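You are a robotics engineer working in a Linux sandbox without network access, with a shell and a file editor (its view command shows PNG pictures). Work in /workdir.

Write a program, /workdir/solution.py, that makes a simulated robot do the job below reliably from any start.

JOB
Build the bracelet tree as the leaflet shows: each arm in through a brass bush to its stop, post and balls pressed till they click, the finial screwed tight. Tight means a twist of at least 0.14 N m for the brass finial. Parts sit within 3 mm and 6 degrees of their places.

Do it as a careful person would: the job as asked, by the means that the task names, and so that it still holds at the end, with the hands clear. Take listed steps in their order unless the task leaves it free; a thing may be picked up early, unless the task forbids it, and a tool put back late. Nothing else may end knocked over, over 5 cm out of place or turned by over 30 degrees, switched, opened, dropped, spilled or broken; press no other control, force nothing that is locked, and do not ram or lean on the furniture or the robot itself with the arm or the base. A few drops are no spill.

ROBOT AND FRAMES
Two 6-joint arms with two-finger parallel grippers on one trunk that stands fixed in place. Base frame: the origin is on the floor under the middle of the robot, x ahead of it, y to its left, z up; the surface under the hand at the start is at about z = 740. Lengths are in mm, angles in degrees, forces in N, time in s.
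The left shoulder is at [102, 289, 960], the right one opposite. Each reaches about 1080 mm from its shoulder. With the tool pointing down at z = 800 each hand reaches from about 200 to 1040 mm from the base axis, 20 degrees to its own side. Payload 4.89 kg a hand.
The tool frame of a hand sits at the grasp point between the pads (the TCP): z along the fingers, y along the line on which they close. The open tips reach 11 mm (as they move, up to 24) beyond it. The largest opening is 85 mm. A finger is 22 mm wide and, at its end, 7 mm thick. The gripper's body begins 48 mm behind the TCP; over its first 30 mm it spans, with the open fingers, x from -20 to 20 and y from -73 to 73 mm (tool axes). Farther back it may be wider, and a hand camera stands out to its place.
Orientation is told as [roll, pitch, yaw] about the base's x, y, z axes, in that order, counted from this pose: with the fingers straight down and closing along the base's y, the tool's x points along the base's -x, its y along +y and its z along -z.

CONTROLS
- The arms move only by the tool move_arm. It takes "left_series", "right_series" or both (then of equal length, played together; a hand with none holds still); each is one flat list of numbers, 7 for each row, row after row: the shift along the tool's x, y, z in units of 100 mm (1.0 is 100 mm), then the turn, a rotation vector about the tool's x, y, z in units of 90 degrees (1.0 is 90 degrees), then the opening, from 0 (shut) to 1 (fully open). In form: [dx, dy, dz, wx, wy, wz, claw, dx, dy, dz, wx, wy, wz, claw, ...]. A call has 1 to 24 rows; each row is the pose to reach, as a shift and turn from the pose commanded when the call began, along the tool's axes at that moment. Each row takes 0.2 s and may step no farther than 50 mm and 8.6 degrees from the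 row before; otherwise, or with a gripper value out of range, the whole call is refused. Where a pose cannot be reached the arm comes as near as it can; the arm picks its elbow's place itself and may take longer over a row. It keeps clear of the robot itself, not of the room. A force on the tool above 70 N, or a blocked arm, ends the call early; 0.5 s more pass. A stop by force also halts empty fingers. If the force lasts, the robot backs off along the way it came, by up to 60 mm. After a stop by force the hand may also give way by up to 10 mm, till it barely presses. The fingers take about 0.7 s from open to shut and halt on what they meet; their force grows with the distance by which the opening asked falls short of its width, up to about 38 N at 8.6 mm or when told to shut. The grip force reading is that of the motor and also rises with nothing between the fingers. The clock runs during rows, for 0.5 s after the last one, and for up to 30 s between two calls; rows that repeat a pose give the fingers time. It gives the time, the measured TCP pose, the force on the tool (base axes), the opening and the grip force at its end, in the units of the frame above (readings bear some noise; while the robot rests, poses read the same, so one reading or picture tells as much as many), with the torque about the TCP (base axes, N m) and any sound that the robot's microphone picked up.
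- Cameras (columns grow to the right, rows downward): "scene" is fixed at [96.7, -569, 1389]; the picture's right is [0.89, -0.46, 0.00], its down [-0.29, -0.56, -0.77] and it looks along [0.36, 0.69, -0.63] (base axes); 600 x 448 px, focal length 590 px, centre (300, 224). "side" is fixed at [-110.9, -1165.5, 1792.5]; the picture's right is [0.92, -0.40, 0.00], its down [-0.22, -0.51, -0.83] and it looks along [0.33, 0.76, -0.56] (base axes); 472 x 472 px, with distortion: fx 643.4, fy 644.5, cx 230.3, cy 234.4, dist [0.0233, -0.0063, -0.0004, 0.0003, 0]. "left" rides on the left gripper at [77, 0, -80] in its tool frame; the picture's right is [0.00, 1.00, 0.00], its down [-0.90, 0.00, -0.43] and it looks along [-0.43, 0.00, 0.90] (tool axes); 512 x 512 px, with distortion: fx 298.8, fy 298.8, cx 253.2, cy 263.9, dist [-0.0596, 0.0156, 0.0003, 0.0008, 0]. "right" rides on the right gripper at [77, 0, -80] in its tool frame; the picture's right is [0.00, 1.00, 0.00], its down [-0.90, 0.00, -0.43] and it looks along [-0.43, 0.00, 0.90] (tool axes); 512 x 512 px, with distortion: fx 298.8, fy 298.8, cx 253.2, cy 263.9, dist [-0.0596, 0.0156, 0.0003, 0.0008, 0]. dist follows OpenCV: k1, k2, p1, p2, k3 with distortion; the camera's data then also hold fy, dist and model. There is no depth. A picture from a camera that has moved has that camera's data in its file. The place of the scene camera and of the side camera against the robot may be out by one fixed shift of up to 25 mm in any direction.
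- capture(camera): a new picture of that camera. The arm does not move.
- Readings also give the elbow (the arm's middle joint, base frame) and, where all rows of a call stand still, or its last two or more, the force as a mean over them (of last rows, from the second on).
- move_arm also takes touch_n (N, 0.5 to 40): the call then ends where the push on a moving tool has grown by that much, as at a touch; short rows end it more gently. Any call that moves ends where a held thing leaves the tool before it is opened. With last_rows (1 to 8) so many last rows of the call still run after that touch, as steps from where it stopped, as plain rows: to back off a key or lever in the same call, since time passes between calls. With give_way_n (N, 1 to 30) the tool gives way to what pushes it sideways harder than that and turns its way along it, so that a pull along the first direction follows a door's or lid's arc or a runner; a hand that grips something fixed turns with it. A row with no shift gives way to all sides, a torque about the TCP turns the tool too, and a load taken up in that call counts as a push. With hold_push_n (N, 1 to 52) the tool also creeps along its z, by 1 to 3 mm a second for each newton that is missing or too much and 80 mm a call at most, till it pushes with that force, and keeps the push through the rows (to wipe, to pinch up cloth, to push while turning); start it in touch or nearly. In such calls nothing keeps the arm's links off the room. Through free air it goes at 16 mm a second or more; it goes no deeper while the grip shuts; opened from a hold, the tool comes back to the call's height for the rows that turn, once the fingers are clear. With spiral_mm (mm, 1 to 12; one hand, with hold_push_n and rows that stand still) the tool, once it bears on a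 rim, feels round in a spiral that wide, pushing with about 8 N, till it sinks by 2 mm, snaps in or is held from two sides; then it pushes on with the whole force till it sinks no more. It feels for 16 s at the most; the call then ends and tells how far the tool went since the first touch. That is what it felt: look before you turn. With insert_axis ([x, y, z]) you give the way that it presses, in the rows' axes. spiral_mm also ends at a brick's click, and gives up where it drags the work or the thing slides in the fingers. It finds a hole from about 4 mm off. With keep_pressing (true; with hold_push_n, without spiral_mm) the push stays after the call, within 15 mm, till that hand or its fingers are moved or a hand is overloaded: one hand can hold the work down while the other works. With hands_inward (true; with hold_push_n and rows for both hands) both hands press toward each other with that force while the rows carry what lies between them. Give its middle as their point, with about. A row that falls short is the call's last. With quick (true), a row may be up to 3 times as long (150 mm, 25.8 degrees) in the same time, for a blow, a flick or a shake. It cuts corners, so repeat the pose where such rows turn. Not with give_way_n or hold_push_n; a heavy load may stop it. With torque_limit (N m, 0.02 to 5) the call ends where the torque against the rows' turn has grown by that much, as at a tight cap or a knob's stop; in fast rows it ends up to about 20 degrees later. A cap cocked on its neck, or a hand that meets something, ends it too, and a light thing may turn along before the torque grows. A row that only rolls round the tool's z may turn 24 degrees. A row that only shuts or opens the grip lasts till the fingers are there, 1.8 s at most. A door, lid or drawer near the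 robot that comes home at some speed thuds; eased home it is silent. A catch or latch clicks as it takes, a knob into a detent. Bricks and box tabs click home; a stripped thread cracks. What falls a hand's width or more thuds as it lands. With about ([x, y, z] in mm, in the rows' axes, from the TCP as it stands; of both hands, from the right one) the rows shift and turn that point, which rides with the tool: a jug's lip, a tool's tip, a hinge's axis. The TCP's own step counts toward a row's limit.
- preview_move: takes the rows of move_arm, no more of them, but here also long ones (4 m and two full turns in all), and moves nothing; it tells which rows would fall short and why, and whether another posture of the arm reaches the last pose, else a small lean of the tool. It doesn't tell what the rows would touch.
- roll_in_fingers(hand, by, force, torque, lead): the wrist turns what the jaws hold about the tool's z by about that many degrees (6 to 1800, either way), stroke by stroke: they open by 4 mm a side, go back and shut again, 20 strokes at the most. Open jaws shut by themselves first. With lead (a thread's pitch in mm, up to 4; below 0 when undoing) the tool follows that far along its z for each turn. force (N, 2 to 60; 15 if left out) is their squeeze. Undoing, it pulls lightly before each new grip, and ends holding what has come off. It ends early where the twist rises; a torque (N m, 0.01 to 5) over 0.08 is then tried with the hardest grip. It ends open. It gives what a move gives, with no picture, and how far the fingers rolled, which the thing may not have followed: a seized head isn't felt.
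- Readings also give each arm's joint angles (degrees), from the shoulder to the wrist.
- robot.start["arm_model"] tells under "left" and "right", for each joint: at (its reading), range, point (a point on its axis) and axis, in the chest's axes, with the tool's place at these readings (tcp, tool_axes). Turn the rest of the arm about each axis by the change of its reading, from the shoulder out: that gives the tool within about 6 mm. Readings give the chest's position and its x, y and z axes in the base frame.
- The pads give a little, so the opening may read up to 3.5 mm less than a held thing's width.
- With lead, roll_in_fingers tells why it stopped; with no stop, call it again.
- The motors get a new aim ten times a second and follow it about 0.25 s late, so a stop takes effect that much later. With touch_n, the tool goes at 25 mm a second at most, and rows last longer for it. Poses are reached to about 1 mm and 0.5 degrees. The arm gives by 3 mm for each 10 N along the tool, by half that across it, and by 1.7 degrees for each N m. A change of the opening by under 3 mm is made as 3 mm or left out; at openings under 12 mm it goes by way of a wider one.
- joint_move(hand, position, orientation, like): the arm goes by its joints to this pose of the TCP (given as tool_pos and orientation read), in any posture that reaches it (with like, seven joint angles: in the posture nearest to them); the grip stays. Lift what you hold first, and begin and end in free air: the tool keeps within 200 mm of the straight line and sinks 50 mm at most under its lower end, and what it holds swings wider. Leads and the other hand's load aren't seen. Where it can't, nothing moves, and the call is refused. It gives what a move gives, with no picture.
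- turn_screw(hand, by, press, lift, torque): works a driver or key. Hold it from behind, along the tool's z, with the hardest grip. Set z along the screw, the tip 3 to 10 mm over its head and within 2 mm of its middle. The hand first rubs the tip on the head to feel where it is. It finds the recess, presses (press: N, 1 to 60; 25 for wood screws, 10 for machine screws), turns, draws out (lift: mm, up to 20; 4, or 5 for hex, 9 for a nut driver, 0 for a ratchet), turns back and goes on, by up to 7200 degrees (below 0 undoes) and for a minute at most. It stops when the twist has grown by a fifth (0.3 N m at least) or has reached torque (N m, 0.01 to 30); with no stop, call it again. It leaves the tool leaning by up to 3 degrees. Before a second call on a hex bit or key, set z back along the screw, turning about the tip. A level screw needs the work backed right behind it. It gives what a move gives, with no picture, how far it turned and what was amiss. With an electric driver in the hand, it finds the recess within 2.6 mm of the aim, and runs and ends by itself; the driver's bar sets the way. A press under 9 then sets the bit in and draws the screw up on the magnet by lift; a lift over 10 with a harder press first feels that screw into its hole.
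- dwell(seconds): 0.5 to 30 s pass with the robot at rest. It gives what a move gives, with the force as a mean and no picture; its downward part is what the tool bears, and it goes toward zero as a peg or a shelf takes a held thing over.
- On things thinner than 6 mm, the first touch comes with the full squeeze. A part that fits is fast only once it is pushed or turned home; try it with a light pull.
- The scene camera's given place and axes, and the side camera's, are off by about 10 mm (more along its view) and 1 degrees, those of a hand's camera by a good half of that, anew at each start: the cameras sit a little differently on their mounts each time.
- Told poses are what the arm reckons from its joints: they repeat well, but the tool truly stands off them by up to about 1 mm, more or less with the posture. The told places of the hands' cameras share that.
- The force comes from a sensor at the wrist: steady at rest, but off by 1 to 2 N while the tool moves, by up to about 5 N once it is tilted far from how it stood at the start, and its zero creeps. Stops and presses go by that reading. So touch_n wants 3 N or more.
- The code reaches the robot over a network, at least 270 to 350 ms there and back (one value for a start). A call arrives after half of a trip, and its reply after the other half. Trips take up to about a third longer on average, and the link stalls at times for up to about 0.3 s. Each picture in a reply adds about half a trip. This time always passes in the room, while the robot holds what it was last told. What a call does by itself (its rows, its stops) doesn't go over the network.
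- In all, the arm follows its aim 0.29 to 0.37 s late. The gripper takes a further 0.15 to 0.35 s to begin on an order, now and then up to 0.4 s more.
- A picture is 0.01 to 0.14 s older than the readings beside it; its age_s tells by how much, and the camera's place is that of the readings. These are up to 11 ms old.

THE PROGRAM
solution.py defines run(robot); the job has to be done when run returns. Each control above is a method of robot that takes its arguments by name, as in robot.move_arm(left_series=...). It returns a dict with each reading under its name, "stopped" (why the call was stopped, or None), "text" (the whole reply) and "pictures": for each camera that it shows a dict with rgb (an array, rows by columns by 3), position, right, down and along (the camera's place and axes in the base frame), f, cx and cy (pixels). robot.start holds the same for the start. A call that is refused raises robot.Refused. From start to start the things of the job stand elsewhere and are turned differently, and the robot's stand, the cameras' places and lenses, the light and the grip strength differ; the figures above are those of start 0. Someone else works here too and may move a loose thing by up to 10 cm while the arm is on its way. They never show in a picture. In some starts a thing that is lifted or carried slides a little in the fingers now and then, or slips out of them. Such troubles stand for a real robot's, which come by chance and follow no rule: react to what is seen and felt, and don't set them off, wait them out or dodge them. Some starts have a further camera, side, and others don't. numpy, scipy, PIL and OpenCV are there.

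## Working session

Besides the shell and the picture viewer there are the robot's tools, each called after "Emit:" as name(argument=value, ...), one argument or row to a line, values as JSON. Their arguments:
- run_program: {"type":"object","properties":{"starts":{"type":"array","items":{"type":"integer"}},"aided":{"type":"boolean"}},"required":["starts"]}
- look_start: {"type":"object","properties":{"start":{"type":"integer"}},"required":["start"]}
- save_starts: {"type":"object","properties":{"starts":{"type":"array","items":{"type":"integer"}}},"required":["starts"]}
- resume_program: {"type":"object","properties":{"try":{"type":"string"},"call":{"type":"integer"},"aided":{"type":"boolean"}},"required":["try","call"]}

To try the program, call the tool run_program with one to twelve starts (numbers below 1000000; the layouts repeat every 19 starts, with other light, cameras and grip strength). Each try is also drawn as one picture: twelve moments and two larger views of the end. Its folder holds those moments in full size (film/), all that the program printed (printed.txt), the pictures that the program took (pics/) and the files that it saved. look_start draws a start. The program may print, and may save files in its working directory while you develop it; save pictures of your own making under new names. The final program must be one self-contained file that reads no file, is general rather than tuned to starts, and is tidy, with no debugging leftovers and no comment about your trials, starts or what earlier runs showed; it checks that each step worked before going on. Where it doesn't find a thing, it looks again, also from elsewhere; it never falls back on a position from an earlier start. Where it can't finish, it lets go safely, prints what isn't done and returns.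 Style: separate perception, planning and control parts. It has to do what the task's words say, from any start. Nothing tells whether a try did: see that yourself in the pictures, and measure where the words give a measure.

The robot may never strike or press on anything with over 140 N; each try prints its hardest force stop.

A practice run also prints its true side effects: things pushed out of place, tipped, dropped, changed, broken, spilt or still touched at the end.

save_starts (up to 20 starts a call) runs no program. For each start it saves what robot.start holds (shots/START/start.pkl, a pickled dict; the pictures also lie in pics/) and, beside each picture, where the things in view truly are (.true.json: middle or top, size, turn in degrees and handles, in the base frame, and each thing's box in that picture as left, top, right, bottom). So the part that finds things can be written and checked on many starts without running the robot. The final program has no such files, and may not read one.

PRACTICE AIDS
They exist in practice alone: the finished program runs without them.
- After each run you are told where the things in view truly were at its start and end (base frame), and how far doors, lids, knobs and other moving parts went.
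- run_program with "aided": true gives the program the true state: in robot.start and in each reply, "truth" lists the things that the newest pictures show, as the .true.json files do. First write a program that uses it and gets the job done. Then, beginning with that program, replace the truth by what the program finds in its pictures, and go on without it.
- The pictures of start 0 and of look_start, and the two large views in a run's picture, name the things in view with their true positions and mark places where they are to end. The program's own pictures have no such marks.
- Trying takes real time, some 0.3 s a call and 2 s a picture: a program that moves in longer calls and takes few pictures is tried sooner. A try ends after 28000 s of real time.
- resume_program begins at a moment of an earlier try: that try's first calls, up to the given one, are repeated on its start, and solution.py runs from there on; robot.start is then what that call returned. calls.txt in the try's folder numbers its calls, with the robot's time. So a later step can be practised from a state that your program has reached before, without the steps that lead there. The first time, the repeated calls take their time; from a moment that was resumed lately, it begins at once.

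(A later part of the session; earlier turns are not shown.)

View /workdir/v/a.png

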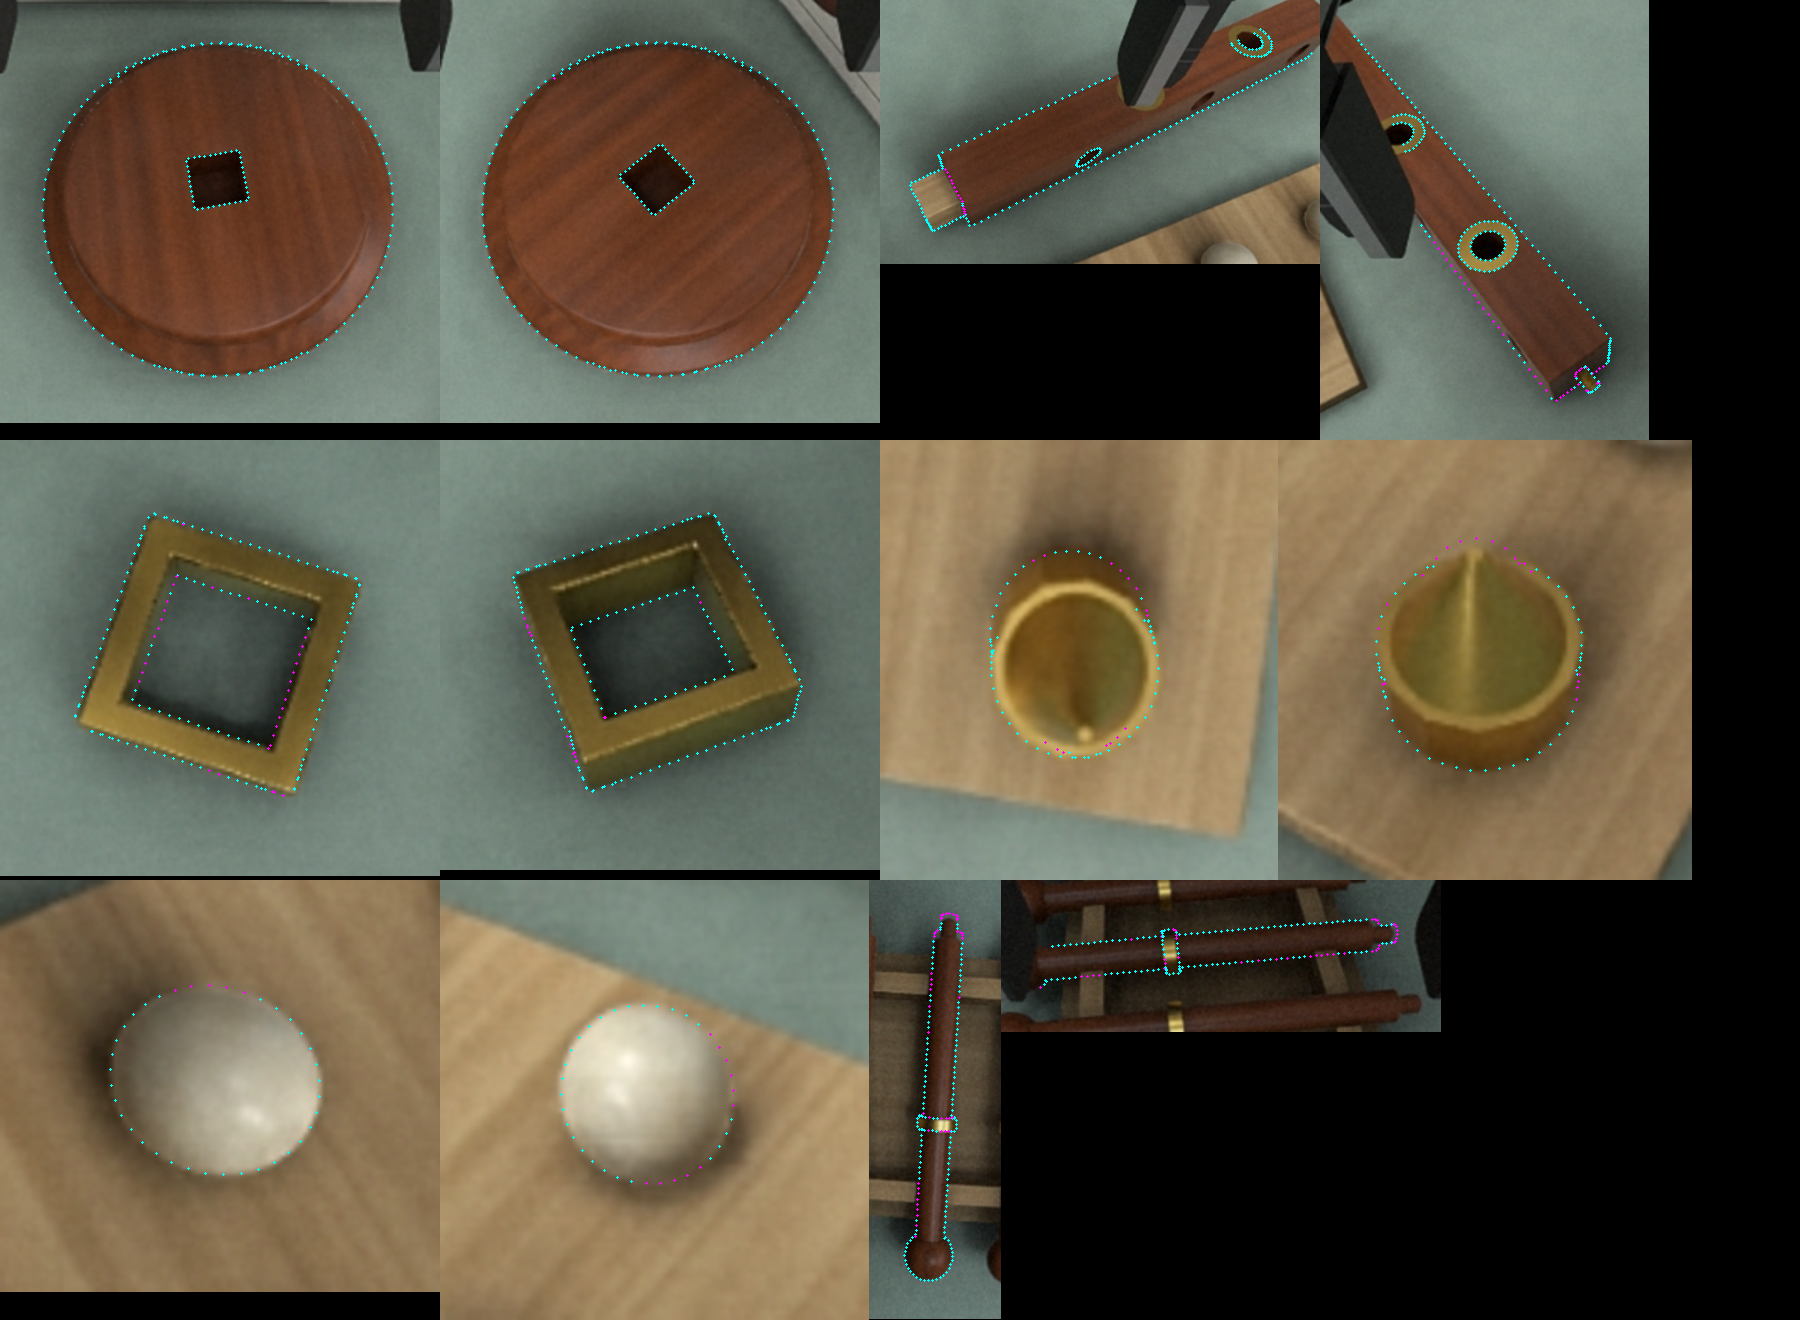

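```bash
cd /workdir; ls; ls src dev; wc -l src/*.py dev/*.py
```

```text
dev
mont.py
pics
pm.py
runs
shots
solution.py
src
start0
truth.py
v
dev:
base.py
base2.py
cal.py
e1.py
e2.py
e3.py
e4.py
e5.py
e6.py
e7.py
load.py
ortho.py
t1.py

src:
10_geometry.py
20_camera.py
30_measure.py
  354 src/10_geometry.py
  123 src/20_camera.py
  167 src/30_measure.py
   65 dev/base.py
   66 dev/base2.py
   49 dev/cal.py
   18 dev/e1.py
   34 dev/e2.py
   23 dev/e3.py
   38 dev/e4.py
   25 dev/e5.py
   23 dev/e6.py
   17 dev/e7.py
   32 dev/load.py
   31 dev/ortho.py
   22 dev/t1.py
 1087 total
```

```bash
cd /workdir; cat src/10_geometry.py
```

```text
"""Builds the bracelet tree with two arms.

The parts of this file: geometry (frames, solids, shapes of the parts and of the robot),
perception (cameras, calibration, finding and measuring), planning (clearance, paths, choice of
views), control (moves and grips), and the steps of the job. Units: mm, degrees, N.
"""
import itertools
import math

import cv2
import numpy as np
from scipy.optimize import least_squares
from scipy.spatial.transform import Rotation

# ----------------------------------------------------------------------------------------------
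# Geometry
# ----------------------------------------------------------------------------------------------

X, Y, Z = np.eye(3)
HANDS = ("left", "right")


def norm(v):
    return np.linalg.norm(v, axis=-1)


def unit(v):
    v = np.asarray(v, float)
    return v / np.maximum(norm(v), 1e-9)[..., None]


def wrap(angle, period=360.0):
    return (angle + period / 2) % period - period / 2


def heading(azimuth):
    return np.array([math.cos(math.radians(azimuth)), math.sin(math.radians(azimuth)), 0.0])


def azimuth_of(v):
    return math.degrees(math.atan2(v[1], v[0]))


def angle_between(a, b):
    return math.degrees(math.acos(np.clip(unit(a) @ unit(b), -1, 1)))


def rotation(vector):
    return Rotation.from_rotvec(vector, degrees=True).as_matrix()


def rotation_vector(matrix):
    return Rotation.from_matrix(matrix).as_rotvec(degrees=True)


def axes(z, x):
    """The rotation with the given z axis whose x axis is nearest to the given one."""
    z = unit(z)
    x = unit(x - z * (z @ x))
    return np.column_stack([x, np.cross(z, x), z])


def pose(position=(0, 0, 0), matrix=None):
    result = np.eye(4)
    result[:3, 3] = position
    if matrix is not None:
        result[:3, :3] = matrix
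    return result


def inverse(t):
    return pose(-t[:3, :3].T @ t[:3, 3], t[:3, :3].T)


def place(t, points):
    return np.asarray(points, float) @ t[:3, :3].T + t[:3, 3]


def shifted(t, shift):
    return pose(t[:3, 3] + shift, t[:3, :3])


def upright(position, yaw):
    return pose(position, rotation(Z * yaw))


def separation(a, b):
    """Distance and angle between two poses."""
    return norm(a[:3, 3] - b[:3, 3]), norm(rotation_vector(a[:3, :3].T @ b[:3, :3]))


def blend(a, b, share):
    turn = rotation(share * rotation_vector(a[:3, :3].T @ b[:3, :3]))
    return pose(a[:3, 3] + share * (b[:3, 3] - a[:3, 3]), a[:3, :3] @ turn)


def line(a, b, step, turn=7.5):
    """Poses on the straight way from a (left out) to b."""
    distance, angle = separation(a, b)
    count = max(1, math.ceil(max(distance / step, angle / turn)))
    return [blend(a, b, (i + 1) / count) for i in range(count)]


def leaning(azimuth, lean):
    """Tool axes for fingers that point down, leaning toward the azimuth, camera behind."""
    return rotation(Z * azimuth) @ rotation(-Y * lean) @ np.diag([-1.0, 1.0, -1.0])


RED, BRASS, PALE, WHITE, DARK, OTHER = range(6)
BOX, CYLINDER, SPHERE = (0, 0, 0), (1, 1, 0), (1, 1, 1)


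class Solids:
    """Boxes, cylinders and spheres, held in arrays for distance and ray queries."""

    def __init__(self, frames=(), half=(), round_axes=(), colour=()):
        self.frames = np.asarray(frames, float).reshape(-1, 4, 4)
        self.half = np.asarray(half, float).reshape(-1, 3)
        self.round_axes = np.asarray(round_axes, float).reshape(-1, 3)
        self.colour = np.asarray(colour, int)

    def _arrays(self):
        return self.frames, self.half, self.round_axes, self.colour

    def __len__(self):
        return len(self.half)

    def __getitem__(self, index):
        return Solids(*(a[index] for a in self._arrays()))

    def __add__(self, other):
        return Solids(*(np.concatenate(pair) for pair in zip(self._arrays(), other._arrays())))

    def at(self, t):
        return Solids(t @ self.frames, self.half, self.round_axes, self.colour)

    def _local(self, points):
        matrices = self.frames[:, :3, :3]
        return points @ matrices - self.frames[:, None, :3, 3] @ matrices

    def distance(self, points):
        """Signed distance of each point from each solid: solids by points."""
        local = self._local(points)
        mask = self.round_axes[:, None]
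        radial = norm(local * mask) - self.half[:, :1]
        gaps = np.where(mask > 0, -1e6, np.abs(local) - self.half[:, None])
        gaps[..., 0] = np.where(mask[..., 0] > 0, radial, gaps[..., 0])
        return norm(np.maximum(gaps, 0)) + np.minimum(gaps.max(-1), 0)

    def first_hit(self, origin, rays, grow=0.0):
        """Range and colour of what each ray meets first (inf and OTHER for nothing)."""
        if not len(self):
            return np.full(len(rays), np.inf), np.full(len(rays), OTHER)
        start = self._local(origin[None])
        way = rays @ self.frames[:, :3, :3]
        way = np.where(np.abs(way) < 1e-9, 1e-9, way)
        half, mask = self.half[:, None] + grow, self.round_axes[:, None]
        near = ((-np.sign(way) * half - start) / way).max(-1)
        far = ((np.sign(way) * half - start) / way).min(-1)
        a = (way * way * mask).sum(-1) + 1e-12
        b = (way * start * mask).sum(-1)
        square = b * b - a * ((start * start * mask).sum(-1) - half[..., 0] ** 2)
        root = np.sqrt(np.maximum(square, 0))
        near, far = np.maximum(near, (-b - root) / a), np.minimum(far, (-b + root) / a)
        ranges = np.where((square >= 0) & (near < far) & (near > 0), near, np.inf)
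        nearest = ranges.min(0)
        return nearest, np.where(np.isfinite(nearest), self.colour[ranges.argmin(0)], OTHER)

    def spheres(self):
        """Rows of centre and radius that fill the solids."""
        rows = []
        for frame, half, mask in zip(self.frames, self.half, self.round_axes):
            radius = half[0] if mask[0] else half.min()
            span = np.maximum(half - radius, 0) * (1 - mask)
            ticks = [np.linspace(-s, s, 1 + math.ceil(2 * s / max(radius, 11))) for s in span]
            rows += [[*place(frame, p), radius] for p in itertools.product(*ticks)]
        return np.array(rows).reshape(-1, 4)


def box(centre, size, colour=OTHER, matrix=None):
    return Solids(pose(centre, matrix), np.array(size) / 2, BOX, [colour])


def rod(a, b, radius, colour=OTHER):
    a, b = np.asarray(a, float), np.asarray(b, float)
    matrix = axes(b - a, np.eye(3)[np.abs(b - a).argmin()])
    return Solids(pose((a + b) / 2, matrix), [radius, radius, norm(b - a) / 2], CYLINDER, [colour])


def globe(centre, radius, colour=OTHER):
    return Solids(pose(centre), [radius] * 3, SPHERE, [colour])


def union(solids):
    return sum(solids, Solids())


class Shape:
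    """A part: its solids, the flat marks on its faces, and the width that the fingers hold."""

    def __init__(self, name, solids, marks=Solids(), width=0.0):
        self.name, self.solids, self.marks, self.width = name, solids, marks, width


class Part:
    """A thing of some shape at a pose; the pose is None while its place isn't known."""

    def __init__(self, shape, at=None):
        self.shape, self.pose = shape, at

    @property
    def position(self):
        return self.pose[:3, 3]

    @property
    def solids(self):
        return Solids() if self.pose is None else self.shape.solids.at(self.pose)


# The post's frame: origin at the shoulder above the tenon, z up, x out of the face with three
# bushes, y out of the face with two. An arm's frame: z toward its pin, origin on the post's axis
# when it is at its stop. A ball's frame: origin at its centre, z out of its hole.
FOOT_HEIGHT = 30.0
POST_SIDE, POST_HEIGHT, TENON_LENGTH, STUD_LENGTH = 30.0, 254.5, 18.5, 9.0
HOLES = [(X, 70.0), (X, 150.0), (X, 230.0), (Y, 110.0), (Y, 190.0)]
KNOB, SHOULDER, PIN_TIP = -83.5, 74.5, 83.5
BALL_RADIUS, BALL_FLAT = 12.0, 9.0
THREAD_LEAD = 1.0


def _post_marks():
    marks = Solids()
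    for normal, height in HOLES:
        face = normal * POST_SIDE / 2
        marks += rod(Z * height + face * 0.99, Z * height + face * 1.01, 12.5, BRASS)
        for side in (face, -face):
            marks += rod(Z * height + side * 0.99, Z * height + side * 1.01, 7.3, DARK)
    return marks


FOOT = Shape("foot", rod(-30 * Z, -14 * Z, 70, RED) + rod(-14 * Z, 0 * Z, 60, RED),
             box((0, 0, 0), (20.4, 20.4, 0.02), DARK))
POST = Shape("post", box(Z * POST_HEIGHT / 2, (POST_SIDE, POST_SIDE, POST_HEIGHT), RED)
             + box(-Z * TENON_LENGTH / 2, (19.8, 19.8, TENON_LENGTH), PALE)
             + rod(Z * POST_HEIGHT, Z * (POST_HEIGHT + STUD_LENGTH), 3, BRASS),
             _post_marks(), POST_SIDE)
COLLAR = Shape("collar", union(box((19.3, 0, 8), (7.2, 45.8, 16), BRASS).at(upright((0, 0, 0), a))
                               for a in (0, 90, 180, 270)), width=46)
ARM = Shape("arm", globe(KNOB * Z, 11.8, RED) + rod(KNOB * Z, SHOULDER * Z, 7, RED)
            + rod(SHOULDER * Z, PIN_TIP * Z, 4, RED) + rod(-21 * Z, -15 * Z, 9.5, BRASS), width=14)
BALL = Shape("ball", globe((0, 0, 0), BALL_RADIUS, WHITE), width=24)
FINIAL = Shape("finial", rod(0 * Z, 12 * Z, 13.9, BRASS) + rod(12 * Z, 19 * Z, 9.5, BRASS)
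               + rod(19 * Z, 28 * Z, 5.5, BRASS), width=28)
ARM_REST = Shape("arm rest", box((0, 0, 4), (140, 220, 8), PALE)
                 + box((-45, 0, 16), (10, 220, 18), PALE) + box((57, 0, 16), (10, 220, 18), PALE))
TRAY = Shape("tray", box((0, 0, 4), (200, 120, 8), PALE))


def tip_reach(opening):
    """How far the finger tips stand beyond the TCP."""
    return 24 - 0.93 * (57 - math.sqrt(57 ** 2 - (opening / 2 - 5.1) ** 2))


def _link(a, b, width, thickness):
    a, b = np.asarray(a, float), np.asarray(b, float)
    return box((a + b) / 2, (width, thickness, norm(b - a) + thickness), matrix=axes(b - a, X))


def gripper_solids(opening):
    """Fingers, palm, camera and last wrist link, in the tool frame."""
    tip, gap = tip_reach(opening), opening / 2
    solids = (box((0, 0, -76), (30, 80, 56)) + rod(-103 * Z, -295 * Z, 39)
              + box((-44, 0, -103), (22, 40, 38)) + rod((35, 0, -125), (75, 0, -108), 6)
              + box((84, 0, -101), (27, 42, 25), matrix=rotation(-25.5 * Y)))
    for side in (-1, 1):
        mirror = np.array([1, side, 1])
        bend = mirror * (0, 56 + 0.1 * opening, -65 - 0.28 * opening)
        solids += box(mirror * (0, gap + 6.5, tip - 19), (22, 13, 38))
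        solids += _link(mirror * (0, gap + 7, tip - 46), mirror * (0, 13, -80), 39, 13)
        solids += _link(mirror * (0, gap + 24, tip - 51), bend, 28, 15)
        solids += _link(bend, mirror * (0, 33, -88), 28, 15)
    return solids


class Kinematics:
    """One six-joint arm, elbow up and wrist unflipped. Joint angles are in degrees."""

    UPPER, FORE, OFFSET, WRIST, TOOL = 425.0, 392.0, 134.0, 100.0, 242.0
    LOW = np.array([-100, -60, 18, 15, 22, -168])
    HIGH = np.array([100, 90, 156, 215, 158, 168])

    def __init__(self, base):
        self.base = np.asarray(base, float)
        self.side = math.copysign(1, base[1])

    def inverse(self, tool):
        """Joint angles for a tool pose, or None where it is out of reach."""
        z, back = tool[:3, 2], -tool[:3, 0]
        wrist = tool[:3, 3] - self.TOOL * z - self.base
        radius = math.hypot(wrist[0], wrist[1])
        if radius <= self.OFFSET:
            return None
        azimuth = azimuth_of(wrist) + self.side * math.degrees(math.asin(self.OFFSET / radius))
        out, lateral = heading(azimuth), heading(azimuth + 90)
        link = unit(np.cross(z, lateral))
        joint = wrist - self.WRIST * link
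        u, v = joint @ out, joint[2]
        cosine = (u * u + v * v - self.UPPER ** 2 - self.FORE ** 2) / (2 * self.UPPER * self.FORE)
        if abs(cosine) > 1:
            return None
        elbow = math.acos(cosine)
        shoulder = math.atan2(u, v) - math.atan2(self.FORE * math.sin(elbow),
                                                 self.UPPER + self.FORE * cosine)
        pitch = shoulder + elbow + math.atan2(link[2], link @ out)
        roll = -self.side * math.atan2(np.cross(link, back) @ z, link @ back)
        swing = math.acos(np.clip(-self.side * (z @ lateral), -1, 1))
        return np.array([-self.side * azimuth, *np.degrees([shoulder, elbow, pitch, swing, roll])])

    def allows(self, q):
        return q is not None and bool(np.all((q >= self.LOW) & (q <= self.HIGH)))

    def forward(self, q):
        """Tool poses and skeleton points for rows of joint angles.

        The points: shoulder, upper arm's start and end, forearm's start and end, and the middles
        of the last two wrist joints."""
        q = np.radians(np.atleast_2d(q)).T[..., None]
        out = X * np.cos(q[0]) - self.side * Y * np.sin(q[0])
        lateral = np.cross(Z, out)
        inward = -self.side * self.OFFSET * lateral
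        elbow = self.base + self.UPPER * (out * np.sin(q[1]) + Z * np.cos(q[1]))
        end = elbow + self.FORE * (out * np.sin(q[1] + q[2]) + Z * np.cos(q[1] + q[2]))
        link = out * np.cos(q[1] + q[2] - q[3]) - Z * np.sin(q[1] + q[2] - q[3])
        wrist = end + inward + self.WRIST * link
        z = np.sin(q[4]) * np.cross(lateral, link) - self.side * np.cos(q[4]) * lateral
        x = self.side * np.sin(q[5]) * np.cross(z, link) - np.cos(q[5]) * link
        tools = np.tile(np.eye(4), (len(z), 1, 1))
        tools[:, :3] = np.stack([x, np.cross(z, x), z, wrist + self.TOOL * z], -1)
        shoulder = np.broadcast_to(self.base, out.shape)
        return tools, np.stack([shoulder, shoulder + inward, elbow + inward, elbow, end,
                                end + inward, wrist], 1)

    def link_solids(self, q):
        """Base, shoulder, upper arm, elbow, forearm and two wrist links, in this order."""
        p = self.forward(q)[1][0]

        def housing(a, b, radius):
            way = unit(b - a)
            return rod(a - radius * way, b + radius * way, radius)

        return (rod(p[0] - 165 * Z, p[0] + 70 * Z, 72) + housing(p[0], p[1], 63)
                + rod(p[1], p[2], 50) + housing(p[2], p[3], 62) + rod(p[3], p[4], 42)
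                + housing(p[4], p[5], 45) + housing(p[5], p[6], 45))
```

```bash
cd /workdir; cat src/20_camera.py src/30_measure.py; cat dev/load.py dev/t1.py
```

```text
# ----------------------------------------------------------------------------------------------
# Perception: cameras and their calibration
# ----------------------------------------------------------------------------------------------

CAMERA_MOUNT = pose((77, 0, -80), np.column_stack([Y, (-0.9023, 0, -0.4312), (-0.4312, 0, 0.9023)]))


class Camera:
    """A hand's camera: its lens, how it truly sits on its mount, and its colour cast."""

    def __init__(self, picture):
        self.focal = np.array([picture["f"], picture.get("fy", picture["f"])])
        self.centre = np.array([picture["cx"], picture["cy"]])
        self.distortion = np.array(picture.get("dist", np.zeros(5)), float)
        self.size = np.array(picture["rgb"].shape[1::-1])
        self.correction = np.eye(4)
        self.cast = np.zeros(2)

    def pixels(self, local):
        """Pixels of points in the camera's frame; far off the picture for those not in view."""
        x, y = np.moveaxis(local[..., :2] / np.maximum(local[..., 2:], 1e-3), -1, 0)
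        k1, k2, p1, p2, k3 = self.distortion
        r2 = x * x + y * y
        gain = 1 + r2 * (k1 + r2 * (k2 + r2 * k3))
        bent = np.stack([x * gain + 2 * p1 * x * y + p2 * (r2 + 2 * x * x),
                         y * gain + 2 * p2 * x * y + p1 * (r2 + 2 * y * y)], -1)
        return np.where(r2[..., None] < 2.5, bent * self.focal + self.centre, -1e4)

    def directions(self, pixels):
        matrix = np.diag([*self.focal, 1.0])
        matrix[:2, 2] = self.centre
        flat = cv2.undistortPoints(np.array(pixels, float).reshape(-1, 1, 2), matrix,
                                   self.distortion).reshape(-1, 2)
        return unit(np.column_stack([flat, np.ones(len(flat))]))


class View:
    """A camera at a pose, with what it saw there and the robot's solids that were in its way."""

    def __init__(self, camera, told, robot, rgb=None):
        self.camera, self.told, self.robot, self.rgb = camera, told, robot, rgb
        self.nudge = np.eye(4)
        if rgb is not None:
            self.image = cv2.GaussianBlur(rgb.astype(np.float32), (0, 0), 0.6)

    @property
    def pose(self):
        return self.told @ self.camera.correction @ self.nudge

    def project(self, points):
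        return self.camera.pixels(place(inverse(self.pose), points))

    def shows(self, pixels, border):
        return np.all((pixels > border) & (pixels < self.camera.size - 1 - border), -1)

    def sample(self, pixels):
        grid = pixels.astype(np.float32)
        return cv2.remap(self.image, grid[..., 0], grid[..., 1], cv2.INTER_LINEAR,
                         borderMode=cv2.BORDER_REPLICATE)

    def tints(self, colours):
        """Redness, yellowness and brightness of colours, as logarithms, without the cast."""
        r, g, b = np.moveaxis(np.log(colours + 8), -1, 0)
        return r - g - self.camera.cast[0], g - b - self.camera.cast[1], (r + g + b) / 3


def told_camera_pose(picture):
    return pose(picture["position"], axes(picture["along"], np.asarray(picture["right"], float)))


class Matches:
    """Features that pairs of one camera's views have in common."""

    def __init__(self, views):
        sift = cv2.SIFT_create(contrastThreshold=0.015, enable_precise_upscale=True)
        found = [sift.detectAndCompute(cv2.cvtColor(v.rgb, cv2.COLOR_RGB2GRAY), None) for v in views]
        pairs, pixels = [], []
        for i, j in itertools.combinations(range(len(views)), 2):
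            (points_i, codes_i), (points_j, codes_j) = found[i], found[j]
            if min(len(points_i), len(points_j)) < 2:
                continue
            for best, second in cv2.BFMatcher().knnMatch(codes_i, codes_j, k=2):
                a, b = points_i[best.queryIdx], points_j[best.trainIdx]
                if best.distance < 0.8 * second.distance and a.size < 12 < math.dist(a.pt, b.pt):
                    pairs.append((i, j))
                    pixels += [a.pt, b.pt]
        self.told = np.array([v.told for v in views])
        self.pairs = np.array(pairs, int).reshape(-1, 2)
        self.rays = views[0].camera.directions(pixels).reshape(-1, 2, 3) if pixels else None

    def meet(self, correction):
        """Where the two rays of each match meet, by how many pixels they miss, and the sine of
        the angle between them."""
        frames = (self.told @ correction)[self.pairs]
        rays = np.einsum("nkij,nkj->nki", frames[..., :3, :3], self.rays)
        baseline = frames[:, 1, :3, 3] - frames[:, 0, :3, 3]
        sides = np.cross(baseline[:, None], rays)
        miss = 300 * (sides[:, 0] * rays[:, 1]).sum(1) / np.sqrt((sides ** 2).sum((1, 2)) + 1e-9)
        across = np.cross(rays[:, 0], rays[:, 1])
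        depth = (sides[:, 1] * across).sum(1) / ((across ** 2).sum(1) + 1e-9)
        return frames[:, 0, :3, 3] + depth[:, None] * rays[:, 0], miss, norm(across) * (depth > 60)


def calibrate(views):
    """Finds how a camera sits on its mount. Returns the points that its views agree on."""
    matches = Matches(views)
    if matches.rays is None:
        return np.zeros((0, 3))
    _, miss, sine = matches.meet(np.eye(4))
    usable = (np.abs(miss) < 15) & (sine > 0.08)

    def residuals(x):
        return matches.meet(pose(x[:3], rotation(x[3:])))[1][usable]

    x = np.zeros(6)
    if usable.sum() > 100:
        for scale in (4, 1, 0.4):
            x = least_squares(residuals, x, loss="cauchy", f_scale=scale).x
    views[0].camera.correction = pose(x[:3], rotation(x[3:]))
    points, miss, sine = matches.meet(views[0].camera.correction)
    return points[usable & (np.abs(miss) < 0.6) & (sine > 0.15)]


# ----------------------------------------------------------------------------------------------
# Perception: measuring a part by its edges
# ----------------------------------------------------------------------------------------------

EDGE_SPACING = 2.0


def _segment(a, b):
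    count = max(2, min(60, int(norm(b - a) / EDGE_SPACING)))
    shares = (np.arange(count)[:, None] + 0.5) / count
    return a + shares * (b - a), np.tile(unit(b - a), (count, 1))


def _circle(centre, matrix, radius):
    count = int(np.clip(2 * math.pi * radius / EDGE_SPACING, 14, 100))
    angles = np.arange(count)[:, None] * 2 * math.pi / count
    u, v = matrix[:, 0], matrix[:, 1]
    return (centre + radius * (u * np.cos(angles) + v * np.sin(angles)),
            v * np.cos(angles) - u * np.sin(angles))


def _curves(half, mask, eye):
    """The curves that may bound one solid for an eye in its frame, as points and tangents."""
    radius, flat = half[0], half[2] < 0.2
    if mask[2]:
        share = (radius / norm(eye)) ** 2
        matrix = axes(eye, np.eye(3)[np.abs(eye).argmin()])
        return [_circle(eye * share, matrix, radius * math.sqrt(1 - share))]
    if mask[0]:
        curves = [_circle(Z * z, np.eye(3), radius) for z in ([0] if flat else [-half[2], half[2]])]
        if not flat and norm(eye[:2]) > radius:
            swing = math.degrees(math.acos(radius / norm(eye[:2])))
            for side in (-swing, swing):
                rim = radius * heading(azimuth_of(eye) + side)
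                curves.append(_segment(rim - Z * half[2], rim + Z * half[2]))
        return curves
    curves = []
    for axis, (i, j) in enumerate([(1, 2), (0, 2), (0, 1)]):
        for a, b in itertools.product((-1, 1), repeat=2):
            if (a * eye[i] > half[i]) != (b * eye[j] > half[j]) and not (flat and axis == 2):
                middle = np.zeros(3)
                middle[[i, j]] = a * half[i], b * half[j]
                way = np.eye(3)[axis] * half[axis]
                curves.append(_segment(middle - way, middle + way))
    return curves


class Edges:
    """Samples of a part's edges that a view can see against another colour."""

    def __init__(self, shape, at, view, others):
        eye = view.pose[:3, 3]
        solids = shape.solids.at(at)
        drawn = solids + shape.marks.at(at)
        rows = []
        for index, frame in enumerate(drawn.frames):
            local_eye = place(inverse(frame), eye)
            if index >= len(solids) and abs(unit(local_eye)[2]) < 0.3:
                continue
            for points, tangents in _curves(drawn.half[index], drawn.round_axes[index], local_eye):
                rows.append(np.column_stack([place(frame, points), tangents @ frame[:3, :3].T,
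                                             np.full(len(points), index)]))
        rows = np.concatenate(rows)
        rows = rows[view.shows(view.project(rows[:, :3]), 6)]
        points, tangents, index = rows[:, :3], rows[:, 3:6], rows[:, 6].astype(int)
        ranges, rays = norm(points - eye), unit(points - eye)
        outward = np.cross(rays, tangents)
        sideways = norm(outward)
        outward = unit(outward)
        outward *= np.sign(((points - drawn.frames[index, :3, 3]) * outward).sum(1))[:, None]
        scene = solids + others
        clear = (sideways > 0.3) & (scene.first_hit(eye, rays, -0.4)[0] > ranges - 0.5)
        clear &= view.robot.first_hit(eye, rays, 1.5)[0] > ranges
        beside, behind = scene.first_hit(eye, unit(rays + 0.006 * outward))
        keep = clear & (behind != drawn.colour[index]) & (beside > ranges - 25)
        self.points, self.index, self.behind = points[keep], index[keep], behind[keep]
        self.colour = drawn.colour[self.index]
        self.pixels = view.project(self.points)
        along = unit(view.project(self.points + 0.1 * tangents[keep]) - self.pixels)
        self.normals = along[:, ::-1] * (1, -1)
        away = view.project(self.points + 0.1 * outward[keep]) - self.pixels
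        self.normals *= np.sign((away * self.normals).sum(1))[:, None]
        self.gradient = np.stack([((view.project(self.points + 0.1 * axis) - self.pixels)
                                   * self.normals).sum(1) * 10 for axis in np.eye(3)], 1)

    def jacobian(self, pivot):
        """Pixels along each normal for a shift (mm) and turn (degrees) in the pivot's frame."""
        gradient = self.gradient @ pivot[:3, :3]
        lever = place(inverse(pivot), self.points)
        return np.column_stack([gradient, np.radians(np.cross(lever, gradient))])

    def search(self, view, span):
        """Offsets and strengths of the steps of the right kind along each sample's normal."""
        offsets = np.arange(-span - 2.5, span + 2.6, 0.5)
        lines = self.pixels[:, None] + offsets[:, None] * self.normals[:, None]
        along = self.normals[:, None, ::-1] * (1, -1)
        colours = sum(view.sample(lines + k * along) for k in (-1, 0, 1)) / 3
        slope = norm(colours[:, 6:-2] - colours[:, 2:-6])
        before, here, after = slope[:, :-2], slope[:, 1:-1], slope[:, 2:]
        peak = (here >= before) & (here > after)
        exact = offsets[5:-5] + 0.25 * (after - before) / np.maximum(2 * here - before - after, 1e-6)
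        inner, outer = view.tints(colours[:, 1:-9]), view.tints(colours[:, 9:-1])
        red, yellow, bright = (a - b for a, b in zip(inner, outer))
        contrast = here / (colours[:, 5:-5].mean(-1) + 25)
        kind = self.colour[:, None]
        fitting = np.select(
            [kind == RED, kind == BRASS, kind == DARK, kind == PALE],
            [np.minimum(red / 0.25, inner[0] / 0.25), np.minimum(yellow / 0.3, inner[1] / 0.4),
             -bright / 0.4, np.where(self.behind[:, None] == RED, -red, red + yellow) / 0.25],
            np.minimum((0.45 - np.hypot(inner[0], inner[1])) / 0.15, contrast / 0.4))
        return exact, peak * np.clip(fitting, 0, 1) * np.clip(contrast / 0.25, 0, 1)


class Fit:
    """A measured pose, with the share of the expected edges that were found where it puts them."""

    def __init__(self, at, support, count):
        self.pose, self.support, self.count = at, support, count

    @property
    def good(self):
        return self.support > 0.55 and self.count >= 16


def _pick(offsets, strengths, expected, spread):
    """For each sample the likeliest step near where it is expected, and its weight."""
    likely = strengths * np.exp(-0.5 * ((offsets - expected[:, None]) / spread) ** 2)
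    best = np.arange(len(likely)), likely.argmax(1)
    return offsets[best], likely[best]


def measure(shape, guess, doubt, views, others=Solids(), pivot=(0, 0, 0), span=10):
    """Fits a part's pose to the edges in some views.

    doubt: how far the guess may be off along and about the part's own axes, at the pivot."""
    hinge, prior = pose(pivot), np.diag(1.5 / np.square(doubt, dtype=float))
    at, total = guess, np.zeros(6)
    for reach in (span, min(span, 4), 2):
        found = [(e, v) for v in views for e in [Edges(shape, at, v, others)] if len(e.points)]
        if not found:
            return Fit(guess, 0.0, 0)
        jacobian = np.concatenate([e.jacobian(at @ hinge) for e, _ in found])
        offsets, strengths = map(np.concatenate, zip(*(e.search(v, reach) for e, v in found)))
        step = np.zeros(6)
        for spread in np.geomspace(reach * 0.6, max(0.6, reach * 0.15), 10):
            seen, weights = _pick(offsets, strengths, jacobian @ step, spread)
            weighted = jacobian.T * weights / max(1.0, spread / 2)
            step = np.linalg.solve(weighted @ jacobian + prior, weighted @ seen - prior @ total)
        total += step
        at = at @ hinge @ pose(step[:3], rotation(step[3:])) @ inverse(hinge)
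    weights = _pick(offsets, strengths, jacobian @ step, 1.0)[1]
    return Fit(at, float(np.mean(weights > 0.3)), len(weights))


def align_view(view, part, others):
    """Shifts a view a little so that a measured part appears exactly where it should."""
    fit = measure(part.shape, part.pose, [0.7] * 3 + [0.01] * 3, [view], others, span=3)
    if fit.good:
        view.nudge = view.nudge @ pose((part.position - fit.pose[:3, 3]) @ view.pose[:3, :3])


def information(shape, at, view, others, pivot):
    """What a view would tell of a part's pose: the inverse of its covariance at the pivot."""
    jacobian = Edges(shape, at, view, others).jacobian(at @ pose(pivot))
    return jacobian.T @ jacobian

import glob,pickle,time,sys
for _f in sorted(glob.glob('/workdir/src/*.py')): exec(compile(open(_f).read(),_f,'exec'))
np.set_printoptions(precision=2,suppress=True,linewidth=200)
from PIL import Image, ImageDraw
def overlay(view,items,others=Solids(),k=3,pad=25,crop=True):
    E=[(Edges(s,p,view,others+union(s2.solids.at(p2) for s2,p2 in items if p2 is not p))) for s,p in items]
    px=np.concatenate([e.pixels for e in E]+[np.zeros((0,2))])
    lo,hi=(np.maximum(px.min(0)-pad,0).astype(int),np.minimum(px.max(0)+pad,view.camera.size).astype(int)) if len(px) and crop else (np.array([0,0]),view.camera.size)
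    if crop: k=min(8,crop/max(hi-lo)) if crop is not True else k
    im=Image.fromarray(view.rgb[lo[1]:hi[1],lo[0]:hi[0]]).resize(tuple(((hi-lo)*k).astype(int)),Image.BICUBIC); d=ImageDraw.Draw(im)
    for e in E:
        if not len(e.points): continue
        o,w=_pick(*e.search(view,2),np.zeros(len(e.points)),1.0)
        for p,ww in zip((e.pixels+.5-lo)*k,w): d.ellipse([p[0]-1,p[1]-1,p[0]+1,p[1]+1],fill=(0,255,255) if ww>.3 else (255,0,255))
    return im.rotate(180)
def sheet(ims,out,W=1800):
    x=y=h=0;P=[]
    for i in ims:
        if x+i.width>W: x=0;y+=h;h=0
        P.append((x,y));x+=i.width;h=max(h,i.height)
    S=Image.new('RGB',(W,y+h))
    for i,p in zip(ims,P): S.paste(i,p)
    S.save(out)
def bias(shape,at,views,others=Solids()):
    B={}
    for v in views:
        e=Edges(shape,at,v,others)
        if not len(e.points): continue
        o,w=_pick(*e.search(v,4),np.zeros(len(e.points)),2.0)
        for i,oo,ww,g in zip(e.index,o,w,norm(e.gradient)):
            B.setdefault(int(i),[]).append(oo/g if ww>.3 else np.nan)
    return {i:(len(b),round(float(np.mean(np.isfinite(b))),2),round(float(np.nanmedian(b)),2),round(float(np.nanstd(b)),2)) for i,b in sorted(B.items()) if np.isfinite(b).any()}
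exec(open('/workdir/dev/load.py').read())
cams={}
def old(d,n,h):
    D=pickle.load(open(f'runs/{d}/{n}.pkl','rb')); p=D['pic']; c=cams.setdefault(h,Camera(p)); T=told_camera_pose(p)
    return View(c,T,gripper_solids(D['rd'][h+'_opening']).at(T@inverse(CAMERA_MOUNT)),p['rgb'])
D='003_start0'
R={n:old(D,n,'right') for n in [f'cr{i}' for i in range(7)]+[f'or{i}' for i in (0,1,2,3,4,5,6,7,11)]}
L={n:old(D,n,'left') for n in [f'cl{i}' for i in range(7)]+[f'ol{i}' for i in range(5)]}
for V in (R,L):
    t=time.time();P=calibrate(list(V.values()));c=list(V.values())[0].camera.correction;print(len(P),c[:3,3],rotation_vector(c[:3,:3]),time.time()-t)
if __name__=='__main__':
  ims=[]
  def go(shape,g,doubt,vs,show,others=Solids()):
    t=time.time();f=measure(shape,g,doubt,vs,others);print(shape.name,f.pose[:3,3],f.pose[:3,0],f.pose[:3,2],round(f.support,2),f.count,round(time.time()-t,2),bias(shape,f.pose,vs,others))
    for v in show: ims.append(overlay(v,[(shape,f.pose)],others,crop=440))
  go(FOOT,upright((570,105,770),12),[5,5,3,.01,.01,5],[R['or0'],R['or1']],[R['or0'],R['or1']])
  u=heading(-3);go(POST,pose(np.array([355,-35,755])-123*u,axes(u,np.cross(Z,u))),[5,3,5,1,3,1],[R[n] for n in('or4','or5','or6','or7','or11')],[R['or5'],R['or7']])
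  go(COLLAR,upright((385,163,740),25),[5,5,3,.01,.01,5],[R['or2'],R['or3']],[R['or2'],R['or3']])
  go(FINIAL,upright((375,-200,748),25),[5,5,3,.01,.01,.01],[R['or4'],R['or11']],[R['or4'],R['or11']])
  go(BALL,upright((323,-130,757),25),[5,5,3,.01,.01,.01],[R['or4'],R['or11'],R['or5']],[R['or5'],R['or11']])
  u=heading(-4);go(ARM,pose(np.array([375,375,765])+6*u,axes(u,Z)),[3,5,5,3,1,.01],[L[f'ol{i}'] for i in range(5)],[L['ol0'],L['ol2']])
  sheet(ims,'v/a.png')
```

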